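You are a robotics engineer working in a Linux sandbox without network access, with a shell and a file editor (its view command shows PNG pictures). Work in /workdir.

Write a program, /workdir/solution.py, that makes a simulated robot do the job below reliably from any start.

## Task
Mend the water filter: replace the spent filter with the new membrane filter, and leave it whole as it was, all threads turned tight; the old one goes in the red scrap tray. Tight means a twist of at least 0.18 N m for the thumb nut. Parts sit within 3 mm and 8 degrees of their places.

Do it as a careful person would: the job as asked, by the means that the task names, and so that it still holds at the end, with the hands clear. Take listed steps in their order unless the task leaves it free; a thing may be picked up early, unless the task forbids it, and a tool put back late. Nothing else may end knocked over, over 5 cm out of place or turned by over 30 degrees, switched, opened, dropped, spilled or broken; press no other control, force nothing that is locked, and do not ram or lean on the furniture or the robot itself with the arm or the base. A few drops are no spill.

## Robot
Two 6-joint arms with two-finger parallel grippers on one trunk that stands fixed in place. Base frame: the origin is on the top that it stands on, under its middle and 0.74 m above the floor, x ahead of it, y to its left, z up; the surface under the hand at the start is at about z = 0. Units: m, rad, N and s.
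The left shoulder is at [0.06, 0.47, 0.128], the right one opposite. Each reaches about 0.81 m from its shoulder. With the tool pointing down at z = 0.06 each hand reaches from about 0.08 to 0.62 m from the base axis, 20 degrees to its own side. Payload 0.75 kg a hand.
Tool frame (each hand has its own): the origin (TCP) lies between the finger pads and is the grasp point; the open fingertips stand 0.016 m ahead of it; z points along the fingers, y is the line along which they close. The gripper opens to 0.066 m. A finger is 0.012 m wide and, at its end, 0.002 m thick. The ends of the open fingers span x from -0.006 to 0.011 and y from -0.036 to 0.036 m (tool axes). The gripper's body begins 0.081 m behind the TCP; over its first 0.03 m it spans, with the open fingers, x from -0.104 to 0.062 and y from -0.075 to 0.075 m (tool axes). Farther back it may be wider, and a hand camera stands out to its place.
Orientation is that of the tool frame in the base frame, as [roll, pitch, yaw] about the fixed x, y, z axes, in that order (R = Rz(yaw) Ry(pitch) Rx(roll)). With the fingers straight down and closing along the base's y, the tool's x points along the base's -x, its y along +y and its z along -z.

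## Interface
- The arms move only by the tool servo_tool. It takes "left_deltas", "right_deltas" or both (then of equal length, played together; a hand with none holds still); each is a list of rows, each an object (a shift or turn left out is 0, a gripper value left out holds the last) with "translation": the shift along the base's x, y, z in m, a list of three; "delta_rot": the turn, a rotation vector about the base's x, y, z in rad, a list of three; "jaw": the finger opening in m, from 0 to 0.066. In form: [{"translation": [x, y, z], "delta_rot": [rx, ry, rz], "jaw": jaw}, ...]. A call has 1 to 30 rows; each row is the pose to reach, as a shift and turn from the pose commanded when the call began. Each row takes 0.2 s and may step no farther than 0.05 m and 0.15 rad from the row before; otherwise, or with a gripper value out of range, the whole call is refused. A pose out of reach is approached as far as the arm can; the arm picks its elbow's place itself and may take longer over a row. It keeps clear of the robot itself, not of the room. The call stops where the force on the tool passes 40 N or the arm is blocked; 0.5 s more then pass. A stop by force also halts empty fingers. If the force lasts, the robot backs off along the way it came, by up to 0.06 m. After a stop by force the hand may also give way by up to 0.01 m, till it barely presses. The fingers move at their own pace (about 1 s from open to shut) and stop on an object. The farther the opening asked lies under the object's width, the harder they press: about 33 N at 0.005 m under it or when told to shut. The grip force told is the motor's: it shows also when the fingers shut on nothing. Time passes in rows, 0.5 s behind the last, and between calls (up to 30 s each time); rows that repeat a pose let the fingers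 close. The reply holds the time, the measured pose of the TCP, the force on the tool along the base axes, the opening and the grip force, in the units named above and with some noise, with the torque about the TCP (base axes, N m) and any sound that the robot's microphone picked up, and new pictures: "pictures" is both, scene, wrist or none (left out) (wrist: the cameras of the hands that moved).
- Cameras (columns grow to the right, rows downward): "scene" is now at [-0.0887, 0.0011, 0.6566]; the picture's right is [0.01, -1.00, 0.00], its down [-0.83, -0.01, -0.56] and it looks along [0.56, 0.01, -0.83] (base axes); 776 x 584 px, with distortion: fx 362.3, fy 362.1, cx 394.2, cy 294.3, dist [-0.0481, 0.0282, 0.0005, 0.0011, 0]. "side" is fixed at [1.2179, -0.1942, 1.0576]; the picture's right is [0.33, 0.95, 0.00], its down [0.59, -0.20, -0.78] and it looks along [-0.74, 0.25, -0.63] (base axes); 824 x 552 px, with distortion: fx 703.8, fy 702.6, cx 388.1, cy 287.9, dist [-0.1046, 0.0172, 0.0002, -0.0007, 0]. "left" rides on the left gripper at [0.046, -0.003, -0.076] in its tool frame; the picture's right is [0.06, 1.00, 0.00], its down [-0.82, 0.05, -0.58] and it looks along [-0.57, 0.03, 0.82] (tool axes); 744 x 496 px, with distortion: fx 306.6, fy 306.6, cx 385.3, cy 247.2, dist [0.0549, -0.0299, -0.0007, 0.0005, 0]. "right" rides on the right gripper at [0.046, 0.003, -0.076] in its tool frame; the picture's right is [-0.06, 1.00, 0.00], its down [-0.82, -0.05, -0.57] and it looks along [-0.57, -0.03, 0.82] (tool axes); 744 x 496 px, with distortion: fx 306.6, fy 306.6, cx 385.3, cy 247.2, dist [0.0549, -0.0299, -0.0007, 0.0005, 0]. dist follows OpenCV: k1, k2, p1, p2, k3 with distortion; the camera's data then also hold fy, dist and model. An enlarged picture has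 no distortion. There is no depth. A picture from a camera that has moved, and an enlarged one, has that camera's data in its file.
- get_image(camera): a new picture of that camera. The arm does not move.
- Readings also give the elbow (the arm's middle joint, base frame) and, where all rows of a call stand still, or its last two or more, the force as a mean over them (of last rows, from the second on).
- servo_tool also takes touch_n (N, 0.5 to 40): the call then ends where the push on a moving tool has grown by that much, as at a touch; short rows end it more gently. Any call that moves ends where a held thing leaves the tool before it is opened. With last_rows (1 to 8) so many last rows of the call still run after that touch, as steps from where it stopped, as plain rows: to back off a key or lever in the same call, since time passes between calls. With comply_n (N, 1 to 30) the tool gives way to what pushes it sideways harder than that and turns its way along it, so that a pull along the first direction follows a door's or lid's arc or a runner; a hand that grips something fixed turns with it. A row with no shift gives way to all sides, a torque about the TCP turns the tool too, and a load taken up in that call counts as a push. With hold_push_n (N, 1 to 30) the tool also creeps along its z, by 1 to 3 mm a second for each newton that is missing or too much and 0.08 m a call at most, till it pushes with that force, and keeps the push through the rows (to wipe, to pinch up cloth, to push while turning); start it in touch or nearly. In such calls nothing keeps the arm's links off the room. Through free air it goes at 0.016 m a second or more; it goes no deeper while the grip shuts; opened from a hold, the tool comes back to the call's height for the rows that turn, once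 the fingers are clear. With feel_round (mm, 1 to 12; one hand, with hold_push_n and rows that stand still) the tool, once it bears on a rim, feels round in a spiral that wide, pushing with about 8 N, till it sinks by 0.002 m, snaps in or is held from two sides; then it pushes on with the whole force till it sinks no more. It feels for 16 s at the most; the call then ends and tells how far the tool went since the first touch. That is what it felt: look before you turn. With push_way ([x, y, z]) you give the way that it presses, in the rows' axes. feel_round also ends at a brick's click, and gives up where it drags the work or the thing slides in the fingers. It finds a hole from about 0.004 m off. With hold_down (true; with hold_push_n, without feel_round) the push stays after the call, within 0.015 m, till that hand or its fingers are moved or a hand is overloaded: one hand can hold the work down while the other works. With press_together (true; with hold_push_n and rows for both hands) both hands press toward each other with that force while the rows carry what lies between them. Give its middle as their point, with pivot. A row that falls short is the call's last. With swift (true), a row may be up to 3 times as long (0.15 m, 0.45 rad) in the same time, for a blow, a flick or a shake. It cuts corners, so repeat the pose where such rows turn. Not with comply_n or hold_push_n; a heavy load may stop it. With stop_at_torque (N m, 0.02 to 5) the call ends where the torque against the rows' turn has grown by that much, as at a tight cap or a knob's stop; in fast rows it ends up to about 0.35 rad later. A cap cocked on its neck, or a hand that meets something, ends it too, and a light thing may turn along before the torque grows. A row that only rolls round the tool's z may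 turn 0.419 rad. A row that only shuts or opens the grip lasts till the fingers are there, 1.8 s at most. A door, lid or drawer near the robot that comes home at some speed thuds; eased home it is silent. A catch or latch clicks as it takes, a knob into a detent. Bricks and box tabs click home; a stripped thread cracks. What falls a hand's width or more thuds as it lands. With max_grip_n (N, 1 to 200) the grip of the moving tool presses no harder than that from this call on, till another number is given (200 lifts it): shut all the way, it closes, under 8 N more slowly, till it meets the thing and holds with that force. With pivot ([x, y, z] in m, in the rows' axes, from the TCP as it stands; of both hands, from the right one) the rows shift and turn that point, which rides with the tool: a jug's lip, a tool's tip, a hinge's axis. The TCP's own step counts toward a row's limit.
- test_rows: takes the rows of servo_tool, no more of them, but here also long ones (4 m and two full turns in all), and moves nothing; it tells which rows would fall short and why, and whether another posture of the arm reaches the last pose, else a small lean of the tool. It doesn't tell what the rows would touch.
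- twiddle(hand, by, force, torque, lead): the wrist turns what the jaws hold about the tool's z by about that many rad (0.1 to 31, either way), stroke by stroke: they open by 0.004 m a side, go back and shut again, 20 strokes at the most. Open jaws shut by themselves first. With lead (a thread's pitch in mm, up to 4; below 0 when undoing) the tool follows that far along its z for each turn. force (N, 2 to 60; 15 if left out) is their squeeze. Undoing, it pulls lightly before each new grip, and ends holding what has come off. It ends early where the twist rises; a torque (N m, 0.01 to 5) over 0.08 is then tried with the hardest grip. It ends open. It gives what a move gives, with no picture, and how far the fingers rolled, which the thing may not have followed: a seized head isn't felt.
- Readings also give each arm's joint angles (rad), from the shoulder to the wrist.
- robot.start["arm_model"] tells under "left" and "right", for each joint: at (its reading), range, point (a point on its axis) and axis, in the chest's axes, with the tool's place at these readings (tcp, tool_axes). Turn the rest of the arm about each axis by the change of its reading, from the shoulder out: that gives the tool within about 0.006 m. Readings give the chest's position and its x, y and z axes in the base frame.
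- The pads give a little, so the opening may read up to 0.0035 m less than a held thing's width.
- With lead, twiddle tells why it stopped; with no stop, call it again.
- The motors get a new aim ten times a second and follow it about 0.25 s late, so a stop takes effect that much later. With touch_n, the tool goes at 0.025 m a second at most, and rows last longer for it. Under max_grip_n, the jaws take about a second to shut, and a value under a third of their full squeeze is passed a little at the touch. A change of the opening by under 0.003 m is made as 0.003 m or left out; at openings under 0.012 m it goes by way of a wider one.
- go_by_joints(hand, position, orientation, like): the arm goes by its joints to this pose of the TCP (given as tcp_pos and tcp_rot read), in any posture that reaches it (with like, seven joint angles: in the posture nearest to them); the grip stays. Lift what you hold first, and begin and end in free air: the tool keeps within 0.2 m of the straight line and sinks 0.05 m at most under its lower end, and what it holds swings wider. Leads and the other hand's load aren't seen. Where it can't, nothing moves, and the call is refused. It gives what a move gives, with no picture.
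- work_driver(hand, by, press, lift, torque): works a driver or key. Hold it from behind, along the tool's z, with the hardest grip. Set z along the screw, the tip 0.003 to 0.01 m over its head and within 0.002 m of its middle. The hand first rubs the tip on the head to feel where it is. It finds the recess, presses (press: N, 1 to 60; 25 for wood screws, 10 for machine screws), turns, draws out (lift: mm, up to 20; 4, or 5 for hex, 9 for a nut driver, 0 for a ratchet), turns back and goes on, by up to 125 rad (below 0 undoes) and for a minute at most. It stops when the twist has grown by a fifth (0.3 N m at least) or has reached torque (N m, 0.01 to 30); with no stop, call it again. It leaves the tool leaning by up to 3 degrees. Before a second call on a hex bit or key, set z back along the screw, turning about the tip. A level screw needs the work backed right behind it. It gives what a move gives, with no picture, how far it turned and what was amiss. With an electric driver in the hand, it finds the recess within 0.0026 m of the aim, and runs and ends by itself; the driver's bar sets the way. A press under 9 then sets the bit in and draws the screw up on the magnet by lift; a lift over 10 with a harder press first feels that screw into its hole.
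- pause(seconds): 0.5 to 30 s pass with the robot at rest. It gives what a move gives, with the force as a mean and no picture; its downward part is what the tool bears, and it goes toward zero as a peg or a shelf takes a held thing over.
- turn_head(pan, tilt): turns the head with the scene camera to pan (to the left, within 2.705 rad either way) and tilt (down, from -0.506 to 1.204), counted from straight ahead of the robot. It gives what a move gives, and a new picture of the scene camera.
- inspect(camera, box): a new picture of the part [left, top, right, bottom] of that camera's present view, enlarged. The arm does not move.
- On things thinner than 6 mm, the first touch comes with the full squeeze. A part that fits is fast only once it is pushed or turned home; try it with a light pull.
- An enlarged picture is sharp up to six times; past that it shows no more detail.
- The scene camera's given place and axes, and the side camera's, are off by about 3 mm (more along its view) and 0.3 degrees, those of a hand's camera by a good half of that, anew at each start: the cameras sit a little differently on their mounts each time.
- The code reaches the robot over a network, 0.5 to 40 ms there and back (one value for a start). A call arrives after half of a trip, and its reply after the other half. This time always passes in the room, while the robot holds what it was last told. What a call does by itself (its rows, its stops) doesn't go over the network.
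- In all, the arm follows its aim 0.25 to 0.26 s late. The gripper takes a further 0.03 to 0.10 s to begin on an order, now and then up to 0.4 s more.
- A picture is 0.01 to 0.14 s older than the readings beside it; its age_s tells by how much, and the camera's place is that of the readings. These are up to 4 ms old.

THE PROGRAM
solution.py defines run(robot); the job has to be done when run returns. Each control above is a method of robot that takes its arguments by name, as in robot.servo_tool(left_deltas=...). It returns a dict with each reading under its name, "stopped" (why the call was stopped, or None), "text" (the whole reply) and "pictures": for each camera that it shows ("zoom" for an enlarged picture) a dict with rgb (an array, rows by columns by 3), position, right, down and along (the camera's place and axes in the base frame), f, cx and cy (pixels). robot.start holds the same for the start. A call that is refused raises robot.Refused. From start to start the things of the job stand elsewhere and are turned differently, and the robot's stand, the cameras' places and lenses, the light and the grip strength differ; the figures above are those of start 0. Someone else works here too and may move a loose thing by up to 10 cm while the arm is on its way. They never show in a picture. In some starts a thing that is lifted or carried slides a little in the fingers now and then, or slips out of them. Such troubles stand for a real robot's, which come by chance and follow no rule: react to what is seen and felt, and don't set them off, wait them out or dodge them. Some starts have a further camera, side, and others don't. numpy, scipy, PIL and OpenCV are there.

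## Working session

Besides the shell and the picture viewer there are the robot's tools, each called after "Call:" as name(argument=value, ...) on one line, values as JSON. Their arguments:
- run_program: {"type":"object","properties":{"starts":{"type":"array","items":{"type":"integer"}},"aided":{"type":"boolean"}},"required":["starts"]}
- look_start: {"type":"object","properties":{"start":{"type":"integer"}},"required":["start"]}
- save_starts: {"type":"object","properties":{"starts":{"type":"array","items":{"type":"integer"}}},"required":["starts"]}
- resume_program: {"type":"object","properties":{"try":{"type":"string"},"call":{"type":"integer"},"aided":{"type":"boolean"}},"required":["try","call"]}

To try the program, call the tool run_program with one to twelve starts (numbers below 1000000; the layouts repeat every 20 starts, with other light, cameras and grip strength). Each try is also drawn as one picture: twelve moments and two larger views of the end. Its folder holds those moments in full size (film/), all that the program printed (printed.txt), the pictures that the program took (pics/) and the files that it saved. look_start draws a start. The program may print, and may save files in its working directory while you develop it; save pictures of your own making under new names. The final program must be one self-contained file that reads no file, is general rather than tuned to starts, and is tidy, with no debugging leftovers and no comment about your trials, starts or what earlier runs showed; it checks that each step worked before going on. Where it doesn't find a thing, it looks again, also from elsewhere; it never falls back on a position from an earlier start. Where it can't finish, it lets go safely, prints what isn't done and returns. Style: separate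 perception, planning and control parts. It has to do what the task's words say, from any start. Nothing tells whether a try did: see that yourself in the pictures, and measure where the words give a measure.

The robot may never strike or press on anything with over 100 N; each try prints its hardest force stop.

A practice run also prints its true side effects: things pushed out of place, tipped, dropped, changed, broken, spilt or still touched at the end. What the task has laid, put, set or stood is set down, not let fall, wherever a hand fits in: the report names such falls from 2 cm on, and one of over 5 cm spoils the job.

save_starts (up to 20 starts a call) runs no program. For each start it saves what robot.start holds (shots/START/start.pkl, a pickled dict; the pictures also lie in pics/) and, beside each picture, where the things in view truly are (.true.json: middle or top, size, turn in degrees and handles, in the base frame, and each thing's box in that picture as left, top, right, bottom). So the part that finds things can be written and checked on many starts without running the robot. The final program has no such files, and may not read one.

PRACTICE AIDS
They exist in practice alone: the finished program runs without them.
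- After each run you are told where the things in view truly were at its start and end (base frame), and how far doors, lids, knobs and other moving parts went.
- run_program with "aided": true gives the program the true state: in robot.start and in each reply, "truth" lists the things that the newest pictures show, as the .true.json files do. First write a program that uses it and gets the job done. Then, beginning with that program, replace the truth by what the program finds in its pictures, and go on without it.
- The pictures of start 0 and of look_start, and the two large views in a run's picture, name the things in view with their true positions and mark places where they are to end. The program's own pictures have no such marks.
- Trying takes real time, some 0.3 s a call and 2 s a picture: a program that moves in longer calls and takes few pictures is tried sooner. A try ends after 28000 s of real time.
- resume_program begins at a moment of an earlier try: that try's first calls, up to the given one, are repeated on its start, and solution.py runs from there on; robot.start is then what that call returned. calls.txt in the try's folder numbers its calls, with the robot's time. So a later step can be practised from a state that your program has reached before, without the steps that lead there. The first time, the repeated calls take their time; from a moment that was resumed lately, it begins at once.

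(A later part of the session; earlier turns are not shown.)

```bash
cd /workdir && sed -n '/===== 9/,$p' runs/008_start4/trace.txt | cut -c1-230 | head -120
```

```text
#342 t470 ===== 9 screw the right thumb nut on
#343 t476 r go [29.8 -409.0 68.1] miss [-1.0 -1.1 -2.6][0.3 0.3 -0.2] q [ 0.05 -0.08  2.23 -0.06  0.97  0.02] lean 0
#344 t476 r look True 0.61/112 corr [0.0 0.2 -0.1][0.0 0.0 -0.0] | right thumb nut:- 0.85/52;
#345 t478 r move [31.2 -410.0 38.1] miss [-2.0 -0.1 -1.1][0.1 0.3 -0.1]
#346 t478 r look True 0.65/106 corr [-0.0 0.6 0.3][0.0 0.0 -0.0] | right thumb nut:- 0.75/56;
#346 t478 r settle [-2.0 0.0 -1.3][0.0 0.3 -0.0] -> [-2.0 0.0 -1.3][0.0 0.3 -0.0]
#347 t479 r move [31.1 -409.6 22.2] miss [-1.9 0.3 -1.7][0.1 0.3 0.3]
#349 t481 r settle [-1.9 0.3 -1.7][0.1 0.3 0.3] -> [-0.1 0.5 -0.3][0.1 -0.4 0.1]
#351 t483 r grip (0, 200.0) moved [0.3 -0.2 0.2][-0.1 -0.0 0.2] w 0.028
#352 t485 r move [31.1 -410.7 66.4] miss [-1.3 0.6 -0.5][-0.1 0.4 -0.1]
#353 t488 r go [-30.6 -148.7 228.6] miss [1.4 -1.3 -1.7][-0.3 0.1 -0.2] q [ 0.89 -0.03  1.61 -0.05  1.55  0.84] lean 0
#354 t488 r look True 0.81/527 corr [-0.0 -0.4 -0.2][-0.0 -0.1 -0.0] | right stud:- 0.00/0; right thumb nut err[0.8 0.0 -0.6] z207.9 tilt 0.4/0 0.77/47; hold [0.0 -0.1 -0.5][-0.0 -0.1 0.0]
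#355 t490 r go [1.1 -150.5 217.4] miss [-0.7 0.6 -0.9][-0.0 0.1 -0.0] q [ 0.82  0.05  1.56 -0.05  1.54  0.78] lean 0
#356 t492 r roll -2.90 at -2.892 moved [0.0 -0.8 0.2] [1.1 -151.3 217.7] Tz 0.01 w 0.028
#357 t492 r look True 0.73/528 corr [-0.2 0.2 0.8][0.0 -0.0 -0.2] | right thumb nut err[-0.9 0.6 -0.4] z198.1 tilt 0.8/1 0.81/54; hold [0.1 -0.1 -0.5][-0.0 -0.1 0.0]
#358 t494 r move [-0.5 -150.6 199.1] miss [-0.7 0.2 -0.7][-0.1 0.1 -0.1]
#359 t494 r look True 0.73/527 corr [0.1 -0.1 0.1][0.0 -0.0 0.0] | right thumb nut err[-1.1 -0.0 0.4] z178.9 tilt 0.3/0 0.79/53; hold [0.2 -0.1 -0.7][-0.0 0.1 0.0]
#364 t499 r settle [-0.9 0.1 -0.9][-0.2 0.2 -0.0] -> [0.6 -0.0 -0.1][-0.3 -0.4 -0.6]
#365 t500 r push -3.0 moved [0.3 0.8 -2.5][-0.2 0.2 0.0] [-1.3 -149.8 195.9] F [-1.5  0.5  3.9] w 0.028
#366 t501 r push -3.0 moved [-0.0 -0.2 -0.9][-0.1 0.1 -0.0] [-1.3 -150.0 195.0] F [-5.5 -3.9  7.5] w 0.028
#367 t502 r push -3.0 moved [0.2 0.1 -1.5][-0.2 0.2 0.1] [-1.1 -149.9 193.5] F [-4.7 -2.   5. ] w 0.028
#368 t503 r push -3.0 moved [0.2 -0.1 -2.0][-0.2 0.2 0.1] [-0.9 -150.0 191.5] F [-3.1 -0.1  6.7] w 0.028
#369 t504 r push -3.0 moved [-0.2 -0.1 -1.1][-0.1 0.2 0.1] [-1.1 -150.1 190.4] F [-4.3 -1.4  6. ] w 0.028
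#370 t506 r push -3.0 moved [0.1 0.4 -2.3][-0.2 0.2 0.1] [-1.0 -149.7 188.1] F [-3.  -1.7  5.9] w 0.028
#371 t507 r push -3.0 moved [0.2 -0.4 -2.7][-0.3 0.4 0.0] [-0.8 -150.1 185.4] F [-2.3 -0.8  6.9] w 0.028
#372 t508 r push -3.0 moved [0.0 -0.0 -0.0][-0.0 0.0 0.0] [-0.8 -150.1 185.4] F [-5.6 -5.6  7.2] w 0.028
#374 t510 r grip (0, 12.0) moved [-0.0 0.0 0.1][-0.0 0.0 0.1] w 0.0283
#375 t514      !! servo_tool stopped in row 12 (right hand): the torque grew by the amount asked; the commanded pose is now the measured one None
#375 t514 r roll 2.90 at 0.890 moved [2.2 0.7 -2.8] [1.4 -149.4 182.7] Tz -0.07 w 0.0285
#377 t515 r grip (0.045200000000000004,) moved [1.1 1.3 0.2][0.4 -0.3 0.4] w 0.0455
#378 t518 r roll -2.90 at -2.898 moved [-0.2 -0.9 10.1] [2.4 -149.1 192.9] Tz -0.08 w 0.0455
#379 t518 r look True 0.72/631 corr [0.0 -0.1 0.1][-0.1 0.0 -0.1] | right thumb nut err[-1.0 -0.1 -0.8] z163.7 tilt 0.0/0 0.80/70;
#384 t523 r settle [-2.6 -0.5 -8.8][1.3 -1.5 0.0] -> [1.0 0.5 -7.4][1.5 -0.1 -1.8]
#385 t523 r look True 0.75/621 corr [0.1 -0.1 0.1][0.0 0.0 0.1] | right thumb nut err[-0.9 -0.0 -0.6] z163.9 tilt 0.0/0 0.70/62;
#390 t528 r settle [1.0 0.6 -7.3][1.5 -0.1 0.0] -> [-0.1 -0.6 -3.0][0.4 -0.3 0.2]
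#392 t530 r grip (0, 12.0) moved [0.9 0.2 3.0][-0.2 -0.2 0.1] w 0.029
#394 t532 r grip (0, 12.0) moved [-0.0 -0.1 1.5][-0.1 -0.0 0.1] w 0.029
#395 t536 r roll 2.90 at 2.892 moved [-1.2 -1.3 -4.1] [-0.6 -150.6 187.9] Tz 0.04 w 0.0288
#397 t538 r grip (0.045200000000000004,) moved [-1.0 1.9 0.8][-0.2 -0.4 0.3] w 0.0455
#398 t541 r roll -2.90 at -2.889 moved [-0.4 1.2 5.9] [-2.0 -147.4 194.6] Tz -0.04 w 0.0455
#399 t541 r look True 0.73/612 corr [-0.2 -0.1 -0.2][-0.1 0.0 -0.1] | right thumb nut err[-0.8 0.1 -1.0] z162.5 tilt 0.0/0 0.73/59;
#401 t543 r settle [1.9 -2.2 -11.4][1.6 0.3 0.0] -> [0.7 0.1 1.3][0.7 -0.3 0.6]
#402 t543 r look True 0.74/618 corr [-0.0 -0.1 0.2][-0.0 -0.0 0.1] | right thumb nut err[-0.6 0.4 -0.4] z163.1 tilt 0.0/0 0.68/67;
#405 t546 r settle [0.7 0.3 1.7][0.7 -0.3 0.0] -> [0.4 -0.7 0.2][0.4 0.0 -0.2]
#407 t549 r grip (0, 12.0) moved [0.4 -0.3 0.1][-0.2 -0.2 0.1] w 0.0285
#409 t550 r grip (0, 12.0) moved [0.0 0.0 -0.1][-0.0 0.0 0.0] w 0.0285
#410 t556 r roll 2.90 at 2.899 moved [-0.1 -1.2 -4.0] [-0.4 -150.8 179.5] Tz 0.07 w 0.0285
#412 t558 r grip (0.045200000000000004,) moved [-0.2 1.5 -0.0][-0.0 -0.3 0.2] w 0.0455
#413 t561 r roll -2.90 at -2.891 moved [-1.3 0.3 -0.1] [-1.8 -149.0 179.3] Tz -0.02 w 0.0455
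#414 t561 r look True 0.73/587 corr [-0.5 -0.2 -0.3][-0.1 0.0 -0.1] | right thumb nut err[-1.0 -0.8 -0.4] z161.1 tilt 0.0/0 0.62/60;
#415 t562 r settle [1.7 -0.6 2.6][0.9 0.8 -0.0] -> [0.4 -0.6 1.4][-0.0 0.5 0.5]
#417 t565 r grip (0, 12.0) moved [0.5 -0.3 0.4][-0.1 -0.2 -0.1] w 0.0285
#419 t566 r grip (0, 12.0) moved [0.0 0.1 0.0][0.0 -0.0 0.0] w 0.0285
#420 t571 r roll 2.90 at 2.889 moved [-0.3 -1.3 -3.8] [-0.7 -150.9 176.7] Tz 0.07 w 0.0285
#422 t573 r grip (0.045200000000000004,) moved [0.4 2.0 -0.2][0.1 -0.5 -0.1] w 0.0455
#423 t576 r roll -2.90 at -2.888 moved [-1.5 -0.8 4.5] [-1.8 -149.8 181.0] Tz -0.06 w 0.0455
#424 t576 r look True 0.74/602 corr [-0.5 -0.0 -0.2][-0.1 0.1 -0.3] | right thumb nut err[-1.1 -0.7 -1.5] z159.0 tilt 0.0/0 0.56/48;
#425 t577 r settle [1.5 -0.3 -1.3][0.2 1.9 -0.0] -> [0.1 -0.9 1.2][-0.3 1.1 0.5]
#427 t580 r grip (0, 12.0) moved [-0.3 -0.7 0.6][-0.1 -0.0 -0.1] w 0.0288
#429 t581 r grip (0, 12.0) moved [0.0 0.0 -0.1][0.0 -0.0 0.0] w 0.0288
#430 t586 r roll 2.90 at 2.896 moved [0.2 -0.7 -2.8] [-0.8 -150.6 176.1] Tz 0.05 w 0.0285
#432 t588 r grip (0.045200000000000004,) moved [-0.4 1.3 -0.1][0.0 -0.3 -0.1] w 0.0455
#433 t592 r roll -2.90 at -2.889 moved [-1.2 -1.2 6.5] [-2.5 -150.5 182.5] Tz -0.03 w 0.0455
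#434 t592 r look True 0.71/590 corr [-0.3 -0.1 -0.1][-0.0 0.0 -0.3] | right thumb nut err[-0.7 -0.7 -1.8] z157.7 tilt 0.0/0 0.53/42;
#436 t594 r settle [2.2 0.5 -4.1][-0.4 2.4 -0.0] -> [-0.4 -0.3 -0.3][-0.1 0.5 1.4]
#438 t597 r grip (0, 12.0) moved [-0.3 0.2 -0.1][-0.1 -0.0 -0.0] w 0.029
#440 t598 r grip (0, 12.0) moved [0.0 0.0 0.0][0.0 -0.0 0.0] w 0.029
#441 t603 r roll 2.90 at 2.896 moved [0.0 -0.6 -3.6] [-0.5 -150.2 174.8] Tz 0.08 w 0.0285
#443 t605 r grip (0.045200000000000004,) moved [0.4 0.6 -0.6][0.2 -0.2 -0.1] w 0.0455
#444 t609 r roll -2.90 at -2.892 moved [-3.0 -1.3 4.5] [-3.1 -150.8 178.7] Tz -0.02 w 0.0455
#445 t609 r look True 0.70/560 corr [-0.4 -0.3 -0.0][-0.0 -0.1 0.0] | right thumb nut err[-0.6 -0.2 -4.2] z154.3 tilt 0.0/0 0.38/20;
#447 t611 r settle [3.4 1.5 -4.0][-0.5 0.9 -0.0] -> [0.2 -0.7 0.1][-0.4 0.5 0.3]
#449 t613 r grip (0, 12.0) moved [0.4 -0.5 -0.1][0.0 0.0 -0.3] w 0.0285
#451 t615 r grip (0, 12.0) moved [0.0 0.0 -0.0][-0.1 -0.1 -0.0] w 0.0285
#452 t620      !! servo_tool stopped in row 16 (right hand): the held thing left the tool; the commanded pose is now the measured one None
#452 t620 r roll 2.90 at 2.728 moved [0.5 -19.6 2.8] [0.2 -169.4 177.4] Tz 0.11 w 0.018
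#454 t621 r grip (0.045200000000000004,) moved [1.2 -1.1 -2.5][1.8 -0.8 -0.5] w 0.045
#455 t622 checkpoint 10
#455 t622 ===== 10 tighten the right thumb nut
#456 t626 r roll -2.90 at -2.854 moved [6.8 6.2 8.2] [8.3 -164.3 183.1] Tz -0.39 w 0.0455
#457 t626 r look False 0.49/419 corr [0.0 0.0 0.0][0.0 0.0 0.0] | right thumb nut err[21.4 -0.3 -5.4] z157.1 tilt 0.0/8 0.03/2;
#458 t628 r move [1.2 -148.0 176.5] miss [-1.7 -2.0 1.0][-1.2 1.7 0.7]
#459 t628 r look True 0.75/646 corr [-0.4 -0.4 0.0][0.0 -0.0 -0.0] | right thumb nut err[-0.2 -0.0 0.7] z158.2 tilt 0.0/0 0.63/57;
#464 t632 r settle [-1.2 -1.5 2.1][-1.2 1.7 0.0] -> [-4.4 -4.7 -0.4][-1.4 2.0 0.7]
#466 t635 r grip (0, 200.0) moved [9.3 4.6 0.6][1.7 -2.4 -0.5] w 0.0
#466 t635 Traceback (most recent call last):
  File "solution.py", line 1891, in dev_run
    try: step(*args)
         ~~~~^^^^^^^
  File "solution.py", line 1780, in tighten_nut
    hand.close_on(nut)
    ~~~~~~~~~~~~~^^^^^
  File "solution.py", line 1862, in g
    r=f(s,*a,**k); after(s,a,k,r,pre); return r
  File "solution.py", line 1498, in close_on
    self.check()
    ~~~~~~~~~~^^
  File "solution.py", line 1462, in check
    raise Missing(part, "is not in the fingers")
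<run_path>.Missing: the right thumb nut is not in the fingers
```

```bash
cd /workdir && sed -n '/===== 4/,/===== 5/p' runs/008_start4/trace.txt | cut -c1-200 | head -70; cat dev.py | head -60
```

```text
#138 t199 ===== 4 unscrew the right thumb nut
#139 t202 l go [-81.8 430.1 302.1] miss [-0.4 -0.4 -2.1][0.1 0.1 0.1] q [ 0.51 -0.49  1.79 -0.02  1.83  0.48] lean 0
#140 t204 r go [-2.2 -149.3 223.2] miss [2.1 -0.7 -0.5][-0.0 -0.1 -0.0] q [ 0.83  0.04  1.55 -0.06  1.54  0.79] lean 0
#141 t204 r look True 0.91/878 corr [-0.7 0.2 -0.0][0.0 -0.1 -0.0] | right thumb nut err[0.0 0.3 -0.1] z157.4 tilt 0.0/0 0.82/45;
#142 t206 r move [1.3 -150.2 194.2] miss [-1.1 0.2 0.2][-0.1 -0.1 0.3]
#143 t206 r look True 0.86/736 corr [-0.0 0.1 -0.3][-0.0 -0.1 0.0] | right thumb nut err[0.1 0.3 -0.3] z157.2 tilt 0.0/0 0.73/51;
#143 t206 r settle [-1.0 0.1 0.4][-0.1 0.0 0.3] -> [-1.0 0.1 0.4][-0.1 0.0 0.3]
#144 t207 r move [1.4 -148.7 178.3] miss [-1.3 -1.3 -0.6][-0.3 0.0 0.1]
#146 t209 r settle [-1.3 -1.3 -0.6][-0.3 0.0 0.1] -> [0.4 0.6 -0.4][0.2 -0.5 0.1]
#147 t211 r roll 2.90 at 2.888 moved [-1.2 -0.7 0.3] [-1.4 -151.2 178.4] Tz -0.08 w 0.0452
#148 t211 r look True 0.92/640 corr [0.6 0.1 -0.0][-0.1 0.1 0.1] | right thumb nut err[-0.0 0.4 0.3] z157.8 tilt 0.0/0 0.59/55;
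#149 t212 r settle [0.7 1.1 -0.0][0.3 -0.9 -0.0] -> [0.4 0.1 -0.1][0.0 -0.8 0.1]
#151 t214 r grip (0, 200.0) moved [0.7 -0.0 0.1][-0.1 -0.1 -0.1] w 0.0288
#152 t218 r roll -2.90 at -2.892 moved [-0.5 0.1 1.5] [-0.2 -150.0 180.0] Tz -0.05 w 0.0288
#153 t219 r push 5.0 moved [0.0 0.0 0.1][0.1 0.0 0.2] [-0.2 -150.0 180.1] F [ 6.4  5.7 -7.7] w 0.0288
#155 t220 r grip (0.045200000000000004,) moved [-0.5 0.4 -0.1][0.1 0.2 -0.0] w 0.0447
#156 t224 r roll 2.90 at 2.887 moved [-0.2 0.1 0.3] [-0.9 -149.5 180.4] Tz 0.02 w 0.0447
#157 t224 r look True 0.93/636 corr [0.2 -0.1 -0.1][-0.1 0.1 -0.0] | right thumb nut err[-0.1 0.4 0.5] z159.0 tilt 0.0/0 0.67/62;
#157 t224 r settle [0.7 -0.5 -0.7][-0.1 -0.7 -0.0] -> [0.7 -0.5 -0.7][-0.1 -0.7 -0.0]
#159 t226 r grip (0, 200.0) moved [1.2 -0.8 0.3][-0.1 -0.1 -0.2] w 0.0288
#160 t230 r roll -2.90 at -2.890 moved [-0.2 0.3 1.7] [0.4 -150.0 182.2] Tz -0.06 w 0.0288
#161 t231 r push 5.0 moved [-0.2 0.1 0.1][-0.0 0.1 0.1] [0.2 -150.0 182.3] F [  0.1  -0.2 -16.7] w 0.0288
#163 t233 r grip (0.045200000000000004,) moved [-0.1 -0.1 -0.1][-0.0 0.0 -0.1] w 0.0447
#164 t236 r roll 2.90 at 2.886 moved [-0.2 0.4 0.4] [-0.1 -149.6 182.7] Tz 0.01 w 0.0447
#165 t236 r look True 0.93/638 corr [-0.0 -0.1 -0.2][-0.1 0.0 0.2] | right thumb nut err[-0.4 0.3 0.7] z160.2 tilt 0.0/0 0.65/60;
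#166 t238 r settle [-0.1 -0.4 -1.8][-0.2 -0.7 -0.0] -> [-0.0 0.4 0.8][0.7 -0.8 -0.1]
#168 t239 r grip (0, 200.0) moved [0.2 0.1 -0.1][0.1 0.0 0.1] w 0.0288
#169 t243 r roll -2.90 at -2.885 moved [-0.1 -0.2 1.8] [0.1 -150.3 181.6] Tz -0.02 w 0.0288
#170 t244 r push 5.0 moved [-0.1 0.0 0.1][0.1 0.0 0.3] [0.0 -150.3 181.7] F [  0.5   2.6 -11.3] w 0.0288
#172 t246 r grip (0.045200000000000004,) moved [-0.0 0.1 0.0][0.0 0.0 -0.0] w 0.0447
#173 t250 r roll 2.90 at 2.890 moved [0.2 0.3 0.6] [0.3 -149.9 182.3] Tz -0.03 w 0.0447
#174 t250 r look True 0.93/634 corr [0.0 -0.1 0.0][-0.1 -0.0 0.2] | right thumb nut err[-0.5 0.1 0.8] z161.3 tilt 0.0/0 0.73/69;
#174 t250 r settle [-0.4 0.0 -0.5][0.2 -0.8 -0.0] -> [-0.4 0.0 -0.5][0.2 -0.8 -0.0]
#176 t251 r grip (0, 200.0) moved [-0.0 0.2 0.2][-0.0 -0.0 0.1] w 0.0288
#177 t255 r roll -2.90 at -2.887 moved [0.1 0.1 1.4] [0.5 -149.7 183.9] Tz -0.07 w 0.0285
#178 t256 r push 5.0 moved [-0.5 0.0 0.2][-0.0 0.0 0.2] [-0.0 -149.7 184.1] F [ -0.7  -0.4 -14.5] w 0.0285
#180 t258 r grip (0.045200000000000004,) moved [0.1 -0.2 0.1][0.1 0.1 -0.0] w 0.0455
#181 t262 r roll 2.90 at 2.880 moved [0.9 -0.3 0.6] [0.9 -150.1 184.9] Tz 0.05 w 0.0455
#182 t262 r look True 0.93/639 corr [-0.1 0.0 0.1][-0.0 -0.0 0.1] | right thumb nut err[-0.0 0.1 0.9] z162.4 tilt 0.0/0 0.72/65;
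#184 t264 r settle [-1.5 0.1 -2.0][-0.3 -0.9 -0.0] -> [-0.2 -0.0 0.5][0.6 -0.9 -0.6]
#186 t266 r grip (0, 200.0) moved [0.1 0.1 0.1][-0.0 -0.0 -0.1] w 0.0285
#187 t269 r roll -2.90 at -2.888 moved [0.1 -0.1 1.6] [0.2 -149.8 184.1] Tz -0.07 w 0.0283
#188 t270 r push 5.0 moved [-0.1 -0.0 0.1][-0.0 -0.0 0.2] [0.1 -149.9 184.2] F [ -0.7   1.2 -14.1] w 0.0283
#190 t272 r grip (0.045200000000000004,) moved [0.0 -0.0 -0.0][-0.0 0.0 -0.1] w 0.0452
#191 t276 r roll 2.90 at 2.896 moved [-0.5 0.7 0.2] [-0.4 -149.1 184.4] Tz 0.02 w 0.0452
#192 t276 r look True 0.93/622 corr [0.0 -0.0 0.1][-0.1 -0.0 0.0] | right thumb nut err[-0.2 0.1 0.1] z163.6 tilt 0.0/0 0.72/68;
#192 t276 r settle [-0.0 -0.8 -0.3][0.2 -0.9 -0.0] -> [-0.0 -0.8 -0.3][0.2 -0.9 -0.0]
#194 t278 r grip (0, 200.0) moved [0.8 -0.5 0.2][-0.0 -0.2 -0.2] w 0.028
#195 t282 r roll -2.90 at -2.884 moved [0.1 -0.1 1.4] [0.7 -149.8 186.0] Tz -0.06 w 0.028
#196 t283 r push 5.0 moved [0.0 0.1 0.1][0.0 -0.0 0.1] [0.7 -149.7 186.1] F [ -0.1   0.5 -15.3] w 0.028
#198 t285 r grip (0.045200000000000004,) moved [-0.1 -0.1 -0.1][-0.0 -0.0 -0.0] w 0.045
#199 t289 r roll 2.90 at 2.887 moved [0.0 0.2 0.5] [0.6 -149.6 186.5] Tz 0.02 w 0.045
#200 t289 r look True 0.92/631 corr [-0.2 0.0 0.1][-0.0 -0.0 0.2] | right thumb nut err[-0.0 0.2 0.4] z164.9 tilt 0.0/0 0.71/65;
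#200 t289 r settle [-0.7 -0.4 -1.2][0.0 -0.6 -0.0] -> [-0.7 -0.4 -1.2][0.0 -0.6 -0.0]
#202 t290 r grip (0, 200.0) moved [0.1 0.3 0.3][0.1 -0.0 -0.2] w 0.028
#203 t294 r roll -2.90 at -2.884 moved [0.2 0.3 2.9] [0.7 -149.0 189.8] Tz -0.05 w 0.028
#204 t295 r push 5.0 moved [-0.1 -0.0 3.9][0.3 -0.3 0.0] [0.6 -149.0 193.7] F [ 2.4 -0.7 -5.5] w 0.028
#205 t296 r push 5.0 moved [-0.4 -0.1 4.0][0.5 -0.3 -0.1] [0.2 -149.1 197.7] F [ 2.6  2.2 -4.3] w 0.028
#206 t298 r move [0.3 -149.8 223.2] miss [-0.6 -0.2 -1.7][0.0 -0.0 -0.0]
#207 t298 r look True 0.88/653 corr [-0.2 0.0 -0.4][-0.1 0.1 -0.0] | right thumb nut err[-0.9 -0.1 -0.2] z200.3 tilt 0.8/1 0.76/44; hold [-0.2 -0.2 0.6][0.1 0.5 0.0]
#209 t311 r go [31.3 -410.2 68.5] miss [-1.6 0.2 -0.9][-0.2 0.2 0.5] q [ 0.05 -0.08  2.24 -0.06  0.96  0.02] lean 1
#210 t311 r look True 0.61/73 corr [0.5 0.5 0.2][0.0 0.0 -0.0] | right thumb nut:- 0.80/55; hold [-0.4 -0.1 0.9][1.6 1.6 120.6]
#211 t313 r move [28.5 -409.7 26.4] miss [0.8 -0.3 0.5][0.0 -0.1 0.1]
#212 t313 r look False 0.00/0 corr [0.0 0.0 0.0][0.0 0.0 0.0] | right thumb nut:- 0.82/58; hold [-0.4 -0.2 1.0][1.9 1.7 120.6]
#212 t313 r settle [0.8 -0.2 0.6][0.0 -0.3 0.1] -> [0.8 -0.2 0.6][0.0 -0.3 0.1]
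#213 t314 r push -3.0 moved [-0.0 -0.1 -0.9][-0.0 -0.0 0.0] [28.5 -409.9 25.5] F [ 1.3 -0.1  5.8] w 0.028
#214 t315 r push -3.0 moved [-0.1 -0.1 -1.2][-0.0 0.1 0.0] [28.4 -410.0 24.3] F [ 1.3 -0.2  5.8] w 0.028
#215 t316 r push -3.0 moved [0.0 -0.0 -0.5][0.0 -0.1 -0.1] [28.4 -410.0 23.8] F [ 3.4 -0.2 13.6] w 0.028
#217 t318 r grip (0.045200000000000004,) moved [0.4 0.2 0.1][-0.0 -0.2 -0.1] w 0.045
#218 t320 r move [28.2 -409.1 66.8] miss [0.6 -0.7 2.1][-0.1 -0.4 -0.2]
import pickle, json, glob, time, sys
import numpy as np, cv2
from PIL import Image
np.set_printoptions(precision=2,suppress=True,linewidth=200)
for f in ('a_geom','b_kit','c_vision','d_scene'): exec(open(f'/workdir/src/{f}.py').read())
def loadpic(base):
    base=base.replace('.png','')
    p=json.load(open(base+'.json')); p['rgb']=np.array(Image.open(base+'.png').convert('RGB')); return p
def assembled_old(rack=(0.32,-0.005,0)):
    K=pose(rack)
    B=[Body('kit',kit_solids(),K.copy()),Body('ring',ring_solids(),K.copy())]
    for i,m in enumerate(['white','blue','brown','green']):
        B.append(Body('f%d'%i,filter_solids(m),K@pose((0,(1.5-i)*d('pitch'),d('fil_z')))))
    B.append(Body('new',filter_solids('yellow'),K@pose((d('board_at'),d('ring_y'),d('board_z')))))
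    B.append(Body('bar',bar_solids(),K@pose((0,0,d('bar_z')))))
    for s in(-1,1):
        B.append(Body('nut%d'%s,nut_solids(),K@pose((0,s*d('stud_y'),d('nut_z')))))
        B.append(Body('link%d'%s,link_solids(),K@pose((0,s*d('pitch'),d('link_z')))))
    B.append(Body('tray',tray_solids(),K@pose((d('board_at'),d('tray_at'),d('board_z')))))
    return B
def draw(view,bodies,out=None,scale=2,crop=None,alledges=False,outline=None):
    im=view.rgb.astype(np.uint8)
    x0,y0,x1,y1=crop or (0,0,*view.size)
    im=cv2.resize(im[y0:y1,x0:x1],None,fx=scale,fy=scale,interpolation=cv2.INTER_CUBIC)
    def dot(p,c,r=1):
        q=((np.array(p)-(x0,y0)+0.5)*scale-0.5)
        if np.all(np.abs(q)<1e4): cv2.circle(im,tuple(int(round(v*16)) for v in q),int(r*16),c,-1,cv2.LINE_AA,4)
    if alledges:
        for b in bodies:
            eye=apply(inverse(b.place),view.place[:3,3])
            for s in b.solids:
                P=apply(inverse(view.place)@b.place,s.edges(eye)[0][::alledges])
                P=P[P[:,2]>0.4*norm(P)]
                if not len(P): continue
                dep,_,_=cast(view,bodies,unit(P))
                for p in view.project(P[dep>norm(P)-0.0006]): dot(p,(255,0,255),0.6)
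    else:
        o=outline
        if o is None: o=Outline(view,bodies); o.search(4)
        miss,w=o.match(0.8); off=o.offsets()
        for p,n,m,ww,f in zip(o.pixels,o.normal,miss,w,off):
            dot(p+n*f,(0,255,0) if abs(m)<0.5 and ww>0.1 else (255,255,0) if abs(m)<1.2 and ww>0.1 else (255,0,255),0.9)
    if out: Image.fromarray(im).save(out)
    return im
def tile(ims,cols,out):
    h=max(i.shape[0] for i in ims);w=max(i.shape[1] for i in ims)
    W=np.zeros((h*((len(ims)+cols-1)//cols),w*cols,3),np.uint8)
    for k,i in enumerate(ims): W[h*(k//cols):h*(k//cols)+i.shape[0],w*(k%cols):w*(k%cols)+i.shape[1]]=i
    Image.fromarray(W).save(out)
exec(open('/workdir/src/e_arm.py').read())
def loadlog(run):
    out=[]
    with open(sorted(glob.glob(f'/workdir/runs/{run}*/log.pkl'))[0],'rb') as f:
        while True:
            try: out.append(pickle.load(f))
            except EOFError: return out
def pic(r,cam=None):
    p=dict(r['pictures'][cam] if cam else list(r['pictures'].values())[0]); p['rgb']=cv2.imdecode(p['rgb'],1); return p
def tool(r,h): return pose(r[h+'_tcp_pos'],Rotation.from_euler('xyz',r[h+'_tcp_rot']).as_matrix())
def fmt(v,k=1e3): return '['+' '.join('%.1f'%(x*k) for x in np.ravel(v))+']'
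```

```bash
cd /workdir && export OMP_NUM_THREADS=1; sed -n '/===== 9/,$p' runs/008_start5/trace.txt | grep -E "roll|=====|!!|look" | cut -c1-170 | tail -32; cat t16.py | head -30; ls runs/008_start5; cat runs/008_start5/printed.txt | tail -20
```

```text
#347 t484 r roll 2.90 at 2.887 moved [-0.5 0.1 -5.3] [0.8 -148.9 191.7] Tz 0.03 w 0.0285
#350 t490 r roll -2.90 at -2.896 moved [-0.4 -0.2 0.8] [0.9 -148.6 192.4] Tz -0.05 w 0.0455
#351 t490 r look True 0.74/566 corr [-0.3 0.1 0.5][-0.0 0.0 -0.1] | right thumb nut err[0.9 -0.1 5.6] z170.1 tilt 0.0/0 0.27/24;
#359 t503 r roll 2.90 at 2.883 moved [0.3 -0.1 -2.5] [-0.3 -149.3 187.8] Tz 0.05 w 0.0285
#362 t509 r roll -2.90 at -2.894 moved [0.4 0.7 -0.4] [0.3 -148.6 187.4] Tz -0.02 w 0.0455
#363 t509 r look True 0.79/596 corr [0.0 0.0 0.7][0.0 -0.0 -0.1] | right thumb nut err[1.2 0.2 2.1] z165.6 tilt 0.0/0 0.72/64;
#369 t518 r roll 2.90 at 2.886 moved [-0.4 0.1 -2.1] [-0.3 -148.6 184.6] Tz 0.0 w 0.0285
#372 t524 r roll -2.90 at -2.889 moved [-0.3 -0.3 -1.2] [-0.2 -148.5 183.0] Tz -0.01 w 0.0455
#373 t524 r look True 0.77/584 corr [-0.1 0.1 0.4][-0.1 0.0 -0.2] | right thumb nut err[0.9 0.1 0.9] z163.4 tilt 0.0/0 0.68/60;
#379 t534 r roll 2.90 at 2.889 moved [0.6 -0.1 -1.8] [-1.2 -150.1 181.2] Tz 0.08 w 0.0285
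#382 t539 r roll -2.90 at -2.883 moved [-0.0 0.2 -0.8] [-1.1 -150.2 180.4] Tz -0.03 w 0.0455
#383 t539 r look True 0.78/586 corr [-0.2 -0.0 0.3][-0.1 0.0 -0.2] | right thumb nut err[0.7 -0.1 0.4] z161.9 tilt 0.0/0 0.68/61;
#389 t549 r roll 2.90 at 2.886 moved [0.5 0.2 -1.9] [-1.3 -149.7 180.1] Tz 0.08 w 0.0285
#392 t554 r roll -2.90 at -2.886 moved [-0.0 -0.3 -0.1] [-1.1 -150.2 180.0] Tz -0.02 w 0.0455
#393 t554 r look True 0.79/602 corr [-0.4 0.1 0.0][-0.1 0.0 -0.1] | right thumb nut err[0.3 -0.2 -0.0] z160.5 tilt 0.0/0 0.71/63;
#398 t563 r roll 2.90 at 2.884 moved [0.2 -0.1 -1.9] [-1.6 -150.0 178.0] Tz 0.1 w 0.0285
#401 t568 r roll -2.90 at -2.883 moved [0.4 0.2 -0.2] [-1.0 -149.9 177.9] Tz 0.01 w 0.0455
#402 t568 r look True 0.81/608 corr [-0.4 0.1 0.1][-0.1 -0.0 -0.1] | right thumb nut err[0.2 -0.2 -0.3] z159.2 tilt 0.0/0 0.77/67;
#408 t578 r roll 2.90 at 2.887 moved [0.3 0.1 -1.7] [-1.4 -149.2 178.2] Tz 0.03 w 0.0285
#411 t583 r roll -2.90 at -2.886 moved [0.1 1.0 -0.8] [-1.3 -148.4 177.5] Tz 0.03 w 0.0455
#412 t583 r look True 0.78/601 corr [-0.5 0.3 0.1][-0.1 0.0 -0.2] | right thumb nut err[0.2 -0.2 -0.5] z158.0 tilt 0.0/0 0.68/58;
#420 t595 r roll 2.90 at 2.889 moved [0.3 -0.0 -3.8] [-1.4 -149.2 174.5] Tz 0.14 w 0.0292
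#423 t600 r roll -2.90 at -2.888 moved [-1.3 -0.4 -0.7] [-2.8 -149.7 173.9] Tz 0.05 w 0.0451
#424 t600 r look True 0.73/547 corr [-0.2 0.2 0.2][-0.0 0.0 0.0] | right thumb nut err[0.6 -0.5 -3.4] z154.1 tilt 0.0/0 0.20/13;
#431 t612      !! servo_tool stopped in row 16 (right hand): the held thing left the tool; the commanded pose is now the measured one None
#431 t612 r roll 2.90 at 2.870 moved [2.3 8.6 -0.6] [-0.9 -142.0 174.5] Tz -0.02 w 0.0
#434 t615 ===== 10 tighten the right thumb nut
#435 t619 r roll -2.90 at -2.842 moved [-3.8 -6.8 11.7] [-7.8 -148.3 186.7] Tz -0.59 w 0.0462
#436 t619 r look True 0.52/404 corr [-0.0 0.2 0.0][-0.1 0.1 -0.1] | right thumb nut err[-32.7 11.5 -7.9] z153.6 tilt 0.0/6 0.00/0;
#438 t621 r look True 0.53/406 corr [0.1 -0.1 0.3][-0.0 0.0 0.1] | right thumb nut err[-28.7 11.5 -6.9] z153.6 tilt 0.0/5 0.00/0;
#440 t622 r look True 0.53/405 corr [0.1 0.1 0.0][0.0 -0.0 0.0] | right thumb nut err[-30.4 11.5 -6.9] z153.6 tilt 0.0/5 0.00/0;
#442 t624 r look True 0.51/389 corr [-0.2 -0.1 0.3][-0.0 0.0 0.0] | right thumb nut err[-31.9 11.4 -7.9] z153.6 tilt 0.0/6 0.00/0;
from dev import *
import sys
def series(run):
    L=loadlog(run); st=L[0][4]
    chest=pose(st['chest position'],np.array(st['chest axes']).T)
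    K={h:Chain(st['arm_model'][h],chest,g) for h,g in SIDES.items()}
    q={h:np.array(st[h+'_joint angles'])[JOINTS] for h in K}; aim={h:None for h in K}
    def meas(r,h):
        T=tool(r,h); j=np.array(r[h+'_joint angles'])[JOINTS]
        t,s=K[h].forward(j); w=np.r_[1,1,1,.15,.15,.15]; s=s[:,:6]*w[:,None]
        return j+np.linalg.solve(s.T@s+.05**2*np.eye(6),s.T@(difference(T,t)*w))
    out=[]
    for n,tag,name,kw,r in L[1:]:
        if name=='go_by_joints':
            h=kw['hand']; aim[h]=K[h].solve(pose(kw['position'],Rotation.from_euler('xyz',kw['orientation']).as_matrix()),q[h]); q[h]=meas(r,h)
        if name=='servo_tool':
            h='left' if kw.get('left_deltas') else 'right'
            T0=K[h].forward(aim[h])[0]; a=aim[h]; aims=[a]
            for row in kw[h+'_deltas']:
                a=K[h].solve(nudged(T0,np.r_[row['translation'],row['delta_rot']]),a); aims.append(a)
            new=meas(r,h)
            out.append(dict(n=n,h=h,aims=np.array(aims),q0=q[h],q1=new,lever=K[h].forward(new)[1][2,:6],w=r[h+'_grip_width'],tau=K[h].forward(new)[1][:,:6].T@np.r_[r[h+'_force'],r[h+'_torque']],J=K[h].forward(new)[1][:,:6],raw=np.array(r[h+'_joint angles'])[JOINTS],F=r[h+'_force'],kw=kw,stopped=r.get('stopped')))
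            q[h]=new; aim[h]=new if r.get('stopped') else a
    return out
if __name__=='__main__':
    for d in series(sys.argv[1])[:int(sys.argv[2])]:
        a=d['aims'][-1]; lag=a-d['q1']-Lag.SAG*d['lever']
        print('%3d %s rows %2d w%.3f'%(d['n'],d['h'][0],len(d['aims'])-1,d['w']),'daim',fmt((a-d['aims'][0])[:5]).ljust(36),'dq',fmt((d['q1']-d['q0'])[:5]).ljust(36),'lag',fmt(lag[:5]).ljust(30),'lev %.2f %.2f'%tuple(d['lever'][1:3]))
calls.txt
film
film.png
log.pkl
looks.pkl
pics
printed.txt
solution.py
trace.txt
FAILED 10 tighten the right thumb nut Missing('the right thumb nut is not in the fingers')
calls 445 clock 627.0 real 2938
```

```bash
cd /workdir && sed -n '/===== 8/,/===== 9/p' runs/008_start8/trace.txt | cut -c1-200 | sed -n '10,70p'
```

```text
#310 t449 r move [-121.6 -32.6 71.7] miss [0.1 0.8 2.6][0.3 -0.1 0.0]
#311 t449 r look True 0.91/322 corr [-0.2 -0.2 -0.1][-0.1 0.0 0.0] | clamp bar err[0.0 0.9 -0.2] z51.3 tilt 0.4/0 yaw -0.2/0 0.98/431; hold [-0.4 -0.0 0.1][-0.2 -0.2 -0.0]
#312 t454 r go [-0.0 2.0 223.2] miss [-0.1 -0.3 3.1][0.2 -0.2 0.2] q [ 1.08  0.67  0.56  0.    1.79 -0.44] lean 5
#313 t454 r look True 0.98/251 corr [-0.5 0.3 -0.3][0.1 0.1 0.1] | clamp bar err[0.2 -0.1 0.3] z202.7 tilt 0.3/0 yaw 0.0/0 0.93/405; hold [-0.4 -0.1 -0.1][0.1 -0.1 -0.1]
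#314 t455 r move [0.4 3.3 196.9] miss [-0.5 -1.5 1.8][0.2 0.2 -0.1]
#315 t455 r look True 0.93/264 corr [-0.3 -0.0 -0.2][-0.0 0.1 0.0] | clamp bar err[-0.1 -0.1 0.0] z176.5 tilt 0.2/0 yaw 0.2/0 0.92/403; hold [-0.4 -0.1 -0.1][0.1 -0.4 -0.1]
#320 t460 r settle [-0.3 -1.5 2.0][-0.1 0.2 -0.2] -> [0.4 0.2 -2.0][0.2 0.3 0.1]
#321 t461 r push -3.0 moved [0.9 0.1 -4.7][-0.7 0.2 0.0] [0.3 1.8 196.0] F [-11.8 -21.6  -7.4] w 0.0377
#322 t462 r push -3.0 moved [0.0 0.1 -0.0][-0.2 0.1 0.0] [0.4 1.9 196.0] F [-11.  -19.7  -3.6] w 0.0377
#323 t463 r move [0.0 3.0 199.2] miss [-0.1 -1.1 -0.5][0.0 0.0 0.1]
#324 t463 r look True 0.93/262 corr [-0.0 0.1 -0.1][0.0 -0.0 0.0] | clamp bar err[-0.3 0.7 -0.3] z179.1 tilt 0.8/1 yaw -0.0/0 0.93/409; hold [-0.5 -0.1 -0.3][0.2 -1.2 -0.1]
#325 t464 r settle [-0.1 -1.3 -0.6][-0.8 0.1 0.1] -> [0.3 -0.1 -1.1][-0.3 0.1 0.0]
#326 t466 r push -3.0 moved [0.4 0.5 -3.5][-0.4 0.1 0.0] [0.0 2.5 196.0] F [-2.7 -7.2  1.4] w 0.0377
#327 t467 r push -3.0 moved [0.0 0.1 0.0][-0.1 0.0 0.0] [0.1 2.6 196.1] F [-10.3 -19.8  -4.2] w 0.0377
#328 t468 r move [0.0 2.1 200.2] miss [0.9 -0.1 -1.8][-0.3 0.0 0.1]
#329 t468 r look True 0.94/260 corr [-0.1 0.0 -0.1][0.0 0.0 0.0] | clamp bar err[-0.4 -0.3 -0.3] z180.2 tilt 0.6/1 yaw -0.0/0 0.93/410; hold [-0.6 -0.1 -0.3][0.1 -1.5 -0.0]
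#334 t473 r settle [1.0 -0.3 -1.7][-0.6 -0.1 0.1] -> [-0.6 -0.6 2.1][0.2 -0.1 -0.2]
#335 t474 r push -3.0 moved [-0.2 -0.0 -0.1][0.1 -0.0 -0.0] [1.4 2.7 196.3] F [ 7.5 15.3 19.2] w 0.0377
#336 t475 r move [-0.2 2.3 196.5] miss [-0.9 -0.2 2.0][-0.1 0.0 -0.1]
#337 t475 r look True 0.92/265 corr [-0.1 0.0 -0.1][0.0 0.0 0.0] | clamp bar err[-0.5 -0.3 -0.1] z176.4 tilt 0.1/0 yaw 0.2/0 0.95/420; hold [-0.6 -0.1 -0.3][0.1 -1.5 -0.0]
#341 t479 r settle [-0.8 -0.2 2.1][-0.1 0.0 -0.1] -> [-0.4 -0.0 -1.2][-0.4 0.1 -0.1]
#342 t480 r push -3.0 moved [-0.6 -0.7 -8.7][-1.2 0.7 -0.1] [-1.3 1.3 191.0] F [-12.3 -21.5 -12.1] w 0.0377
#343 t481 r move [-1.6 1.0 181.7] miss [1.5 1.1 1.3][0.2 -0.2 0.1]
#344 t482 r push -3.0 moved [-0.7 0.1 -5.1][-0.4 0.3 -0.0] [-2.2 1.1 176.6] F [1.1 3.  1.8] w 0.0377
#345 t483 r move [-1.7 0.9 168.9] miss [1.7 1.2 1.3][0.4 -0.2 0.2]
#346 t484 r push -3.0 moved [-0.3 0.0 -0.7][-0.2 0.0 0.1] [-2.0 0.9 168.2] F [ -5.3 -12.4  -0.3] w 0.0377
#348 t486 r grip (0.0531,) moved [-0.7 -0.5 1.8][-0.1 0.2 0.0] w 0.0535
#349 t487 r move [-2.7 -0.8 218.9] miss [-0.0 1.2 -3.8][-0.5 0.4 0.1]
#350 t487 r look True 0.82/669 corr [-0.1 0.1 -0.2][-0.0 0.1 0.1] | clamp bar err[0.1 0.0 0.4] z148.9 tilt 0.6/0 yaw -0.1/0 0.93/249;
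#351 t488 checkpoint 9
#351 t488 ===== 9 screw the right thumb nut on
```

View /workdir/v/a.png

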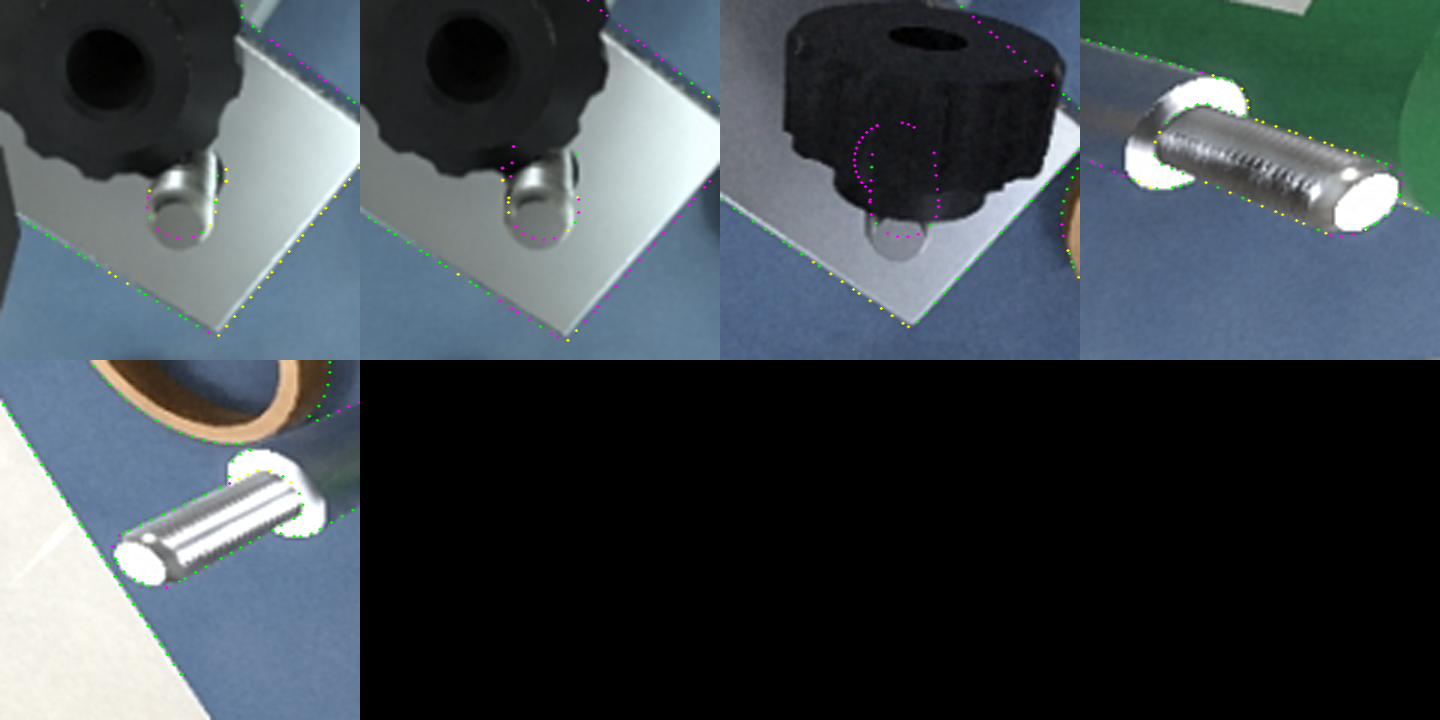

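```bash
cd /workdir && cat t28.py; cat t27.py | head -30
```

```text
from relook import *
ims=[]
for run,n,side in eval(sys.argv[1]):
    ctx=setup(run); job,h,view,parts=prepare(ctx,n); S=job.scene; stud=S.studs[side]
    if S.nuts[side].state==FITTED: S.nuts[side].state=LOST
    for k in range(2):
        h.locate(view,[stud]); print(run,n,fmt(apply(inverse(S.rack.place),stud.place[:3,3])),agreement(h.outlines,[stud]),'bar',fpose(difference(S.bar.place,S.seat_of(S.bar))))
    c=view.pixels_of(apply(stud.place,(0,0,0.02))).astype(int); c=np.clip(c,(60,60),view.size-60)
    ims.append(draw(view,S.bodies()+[h.fingers],scale=3,crop=(c[0]-60,c[1]-60,c[0]+60,c[1]+60)))
tile(ims,4,'v/a.png')
# held nut: refit repeatedly, print the hold in the tool frame against the one at closing
from relook import *
import re
for run in ('008_start0','008_start1','008_start4','008_start5','008_start8','008_start11','008_start16'):
    ctx=setup(run); txt=open(f'runs/{run}/trace.txt').read()
    for step in (3,4,9):
        if f'===== {step} ' not in txt: continue
        seg=txt.split(f'===== {step} ')[1].split('=====')[0]
        ns=[int(m) for m in re.findall(r'#(\d+) t\d+ . look .*hold',seg)]
        out=[]
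        for n in ns[:3]:
            job,h,view,parts=prepare(ctx,n); h0=h.hold0
            for _ in range(3): h.locate(view,parts)
            out.append(fpose(difference(h.hold,h0))+' %.2f'%agreement(h.outlines,[h.held])[0])
        print(run[4:],step,fmt(h0[:3,3]),*out)
```

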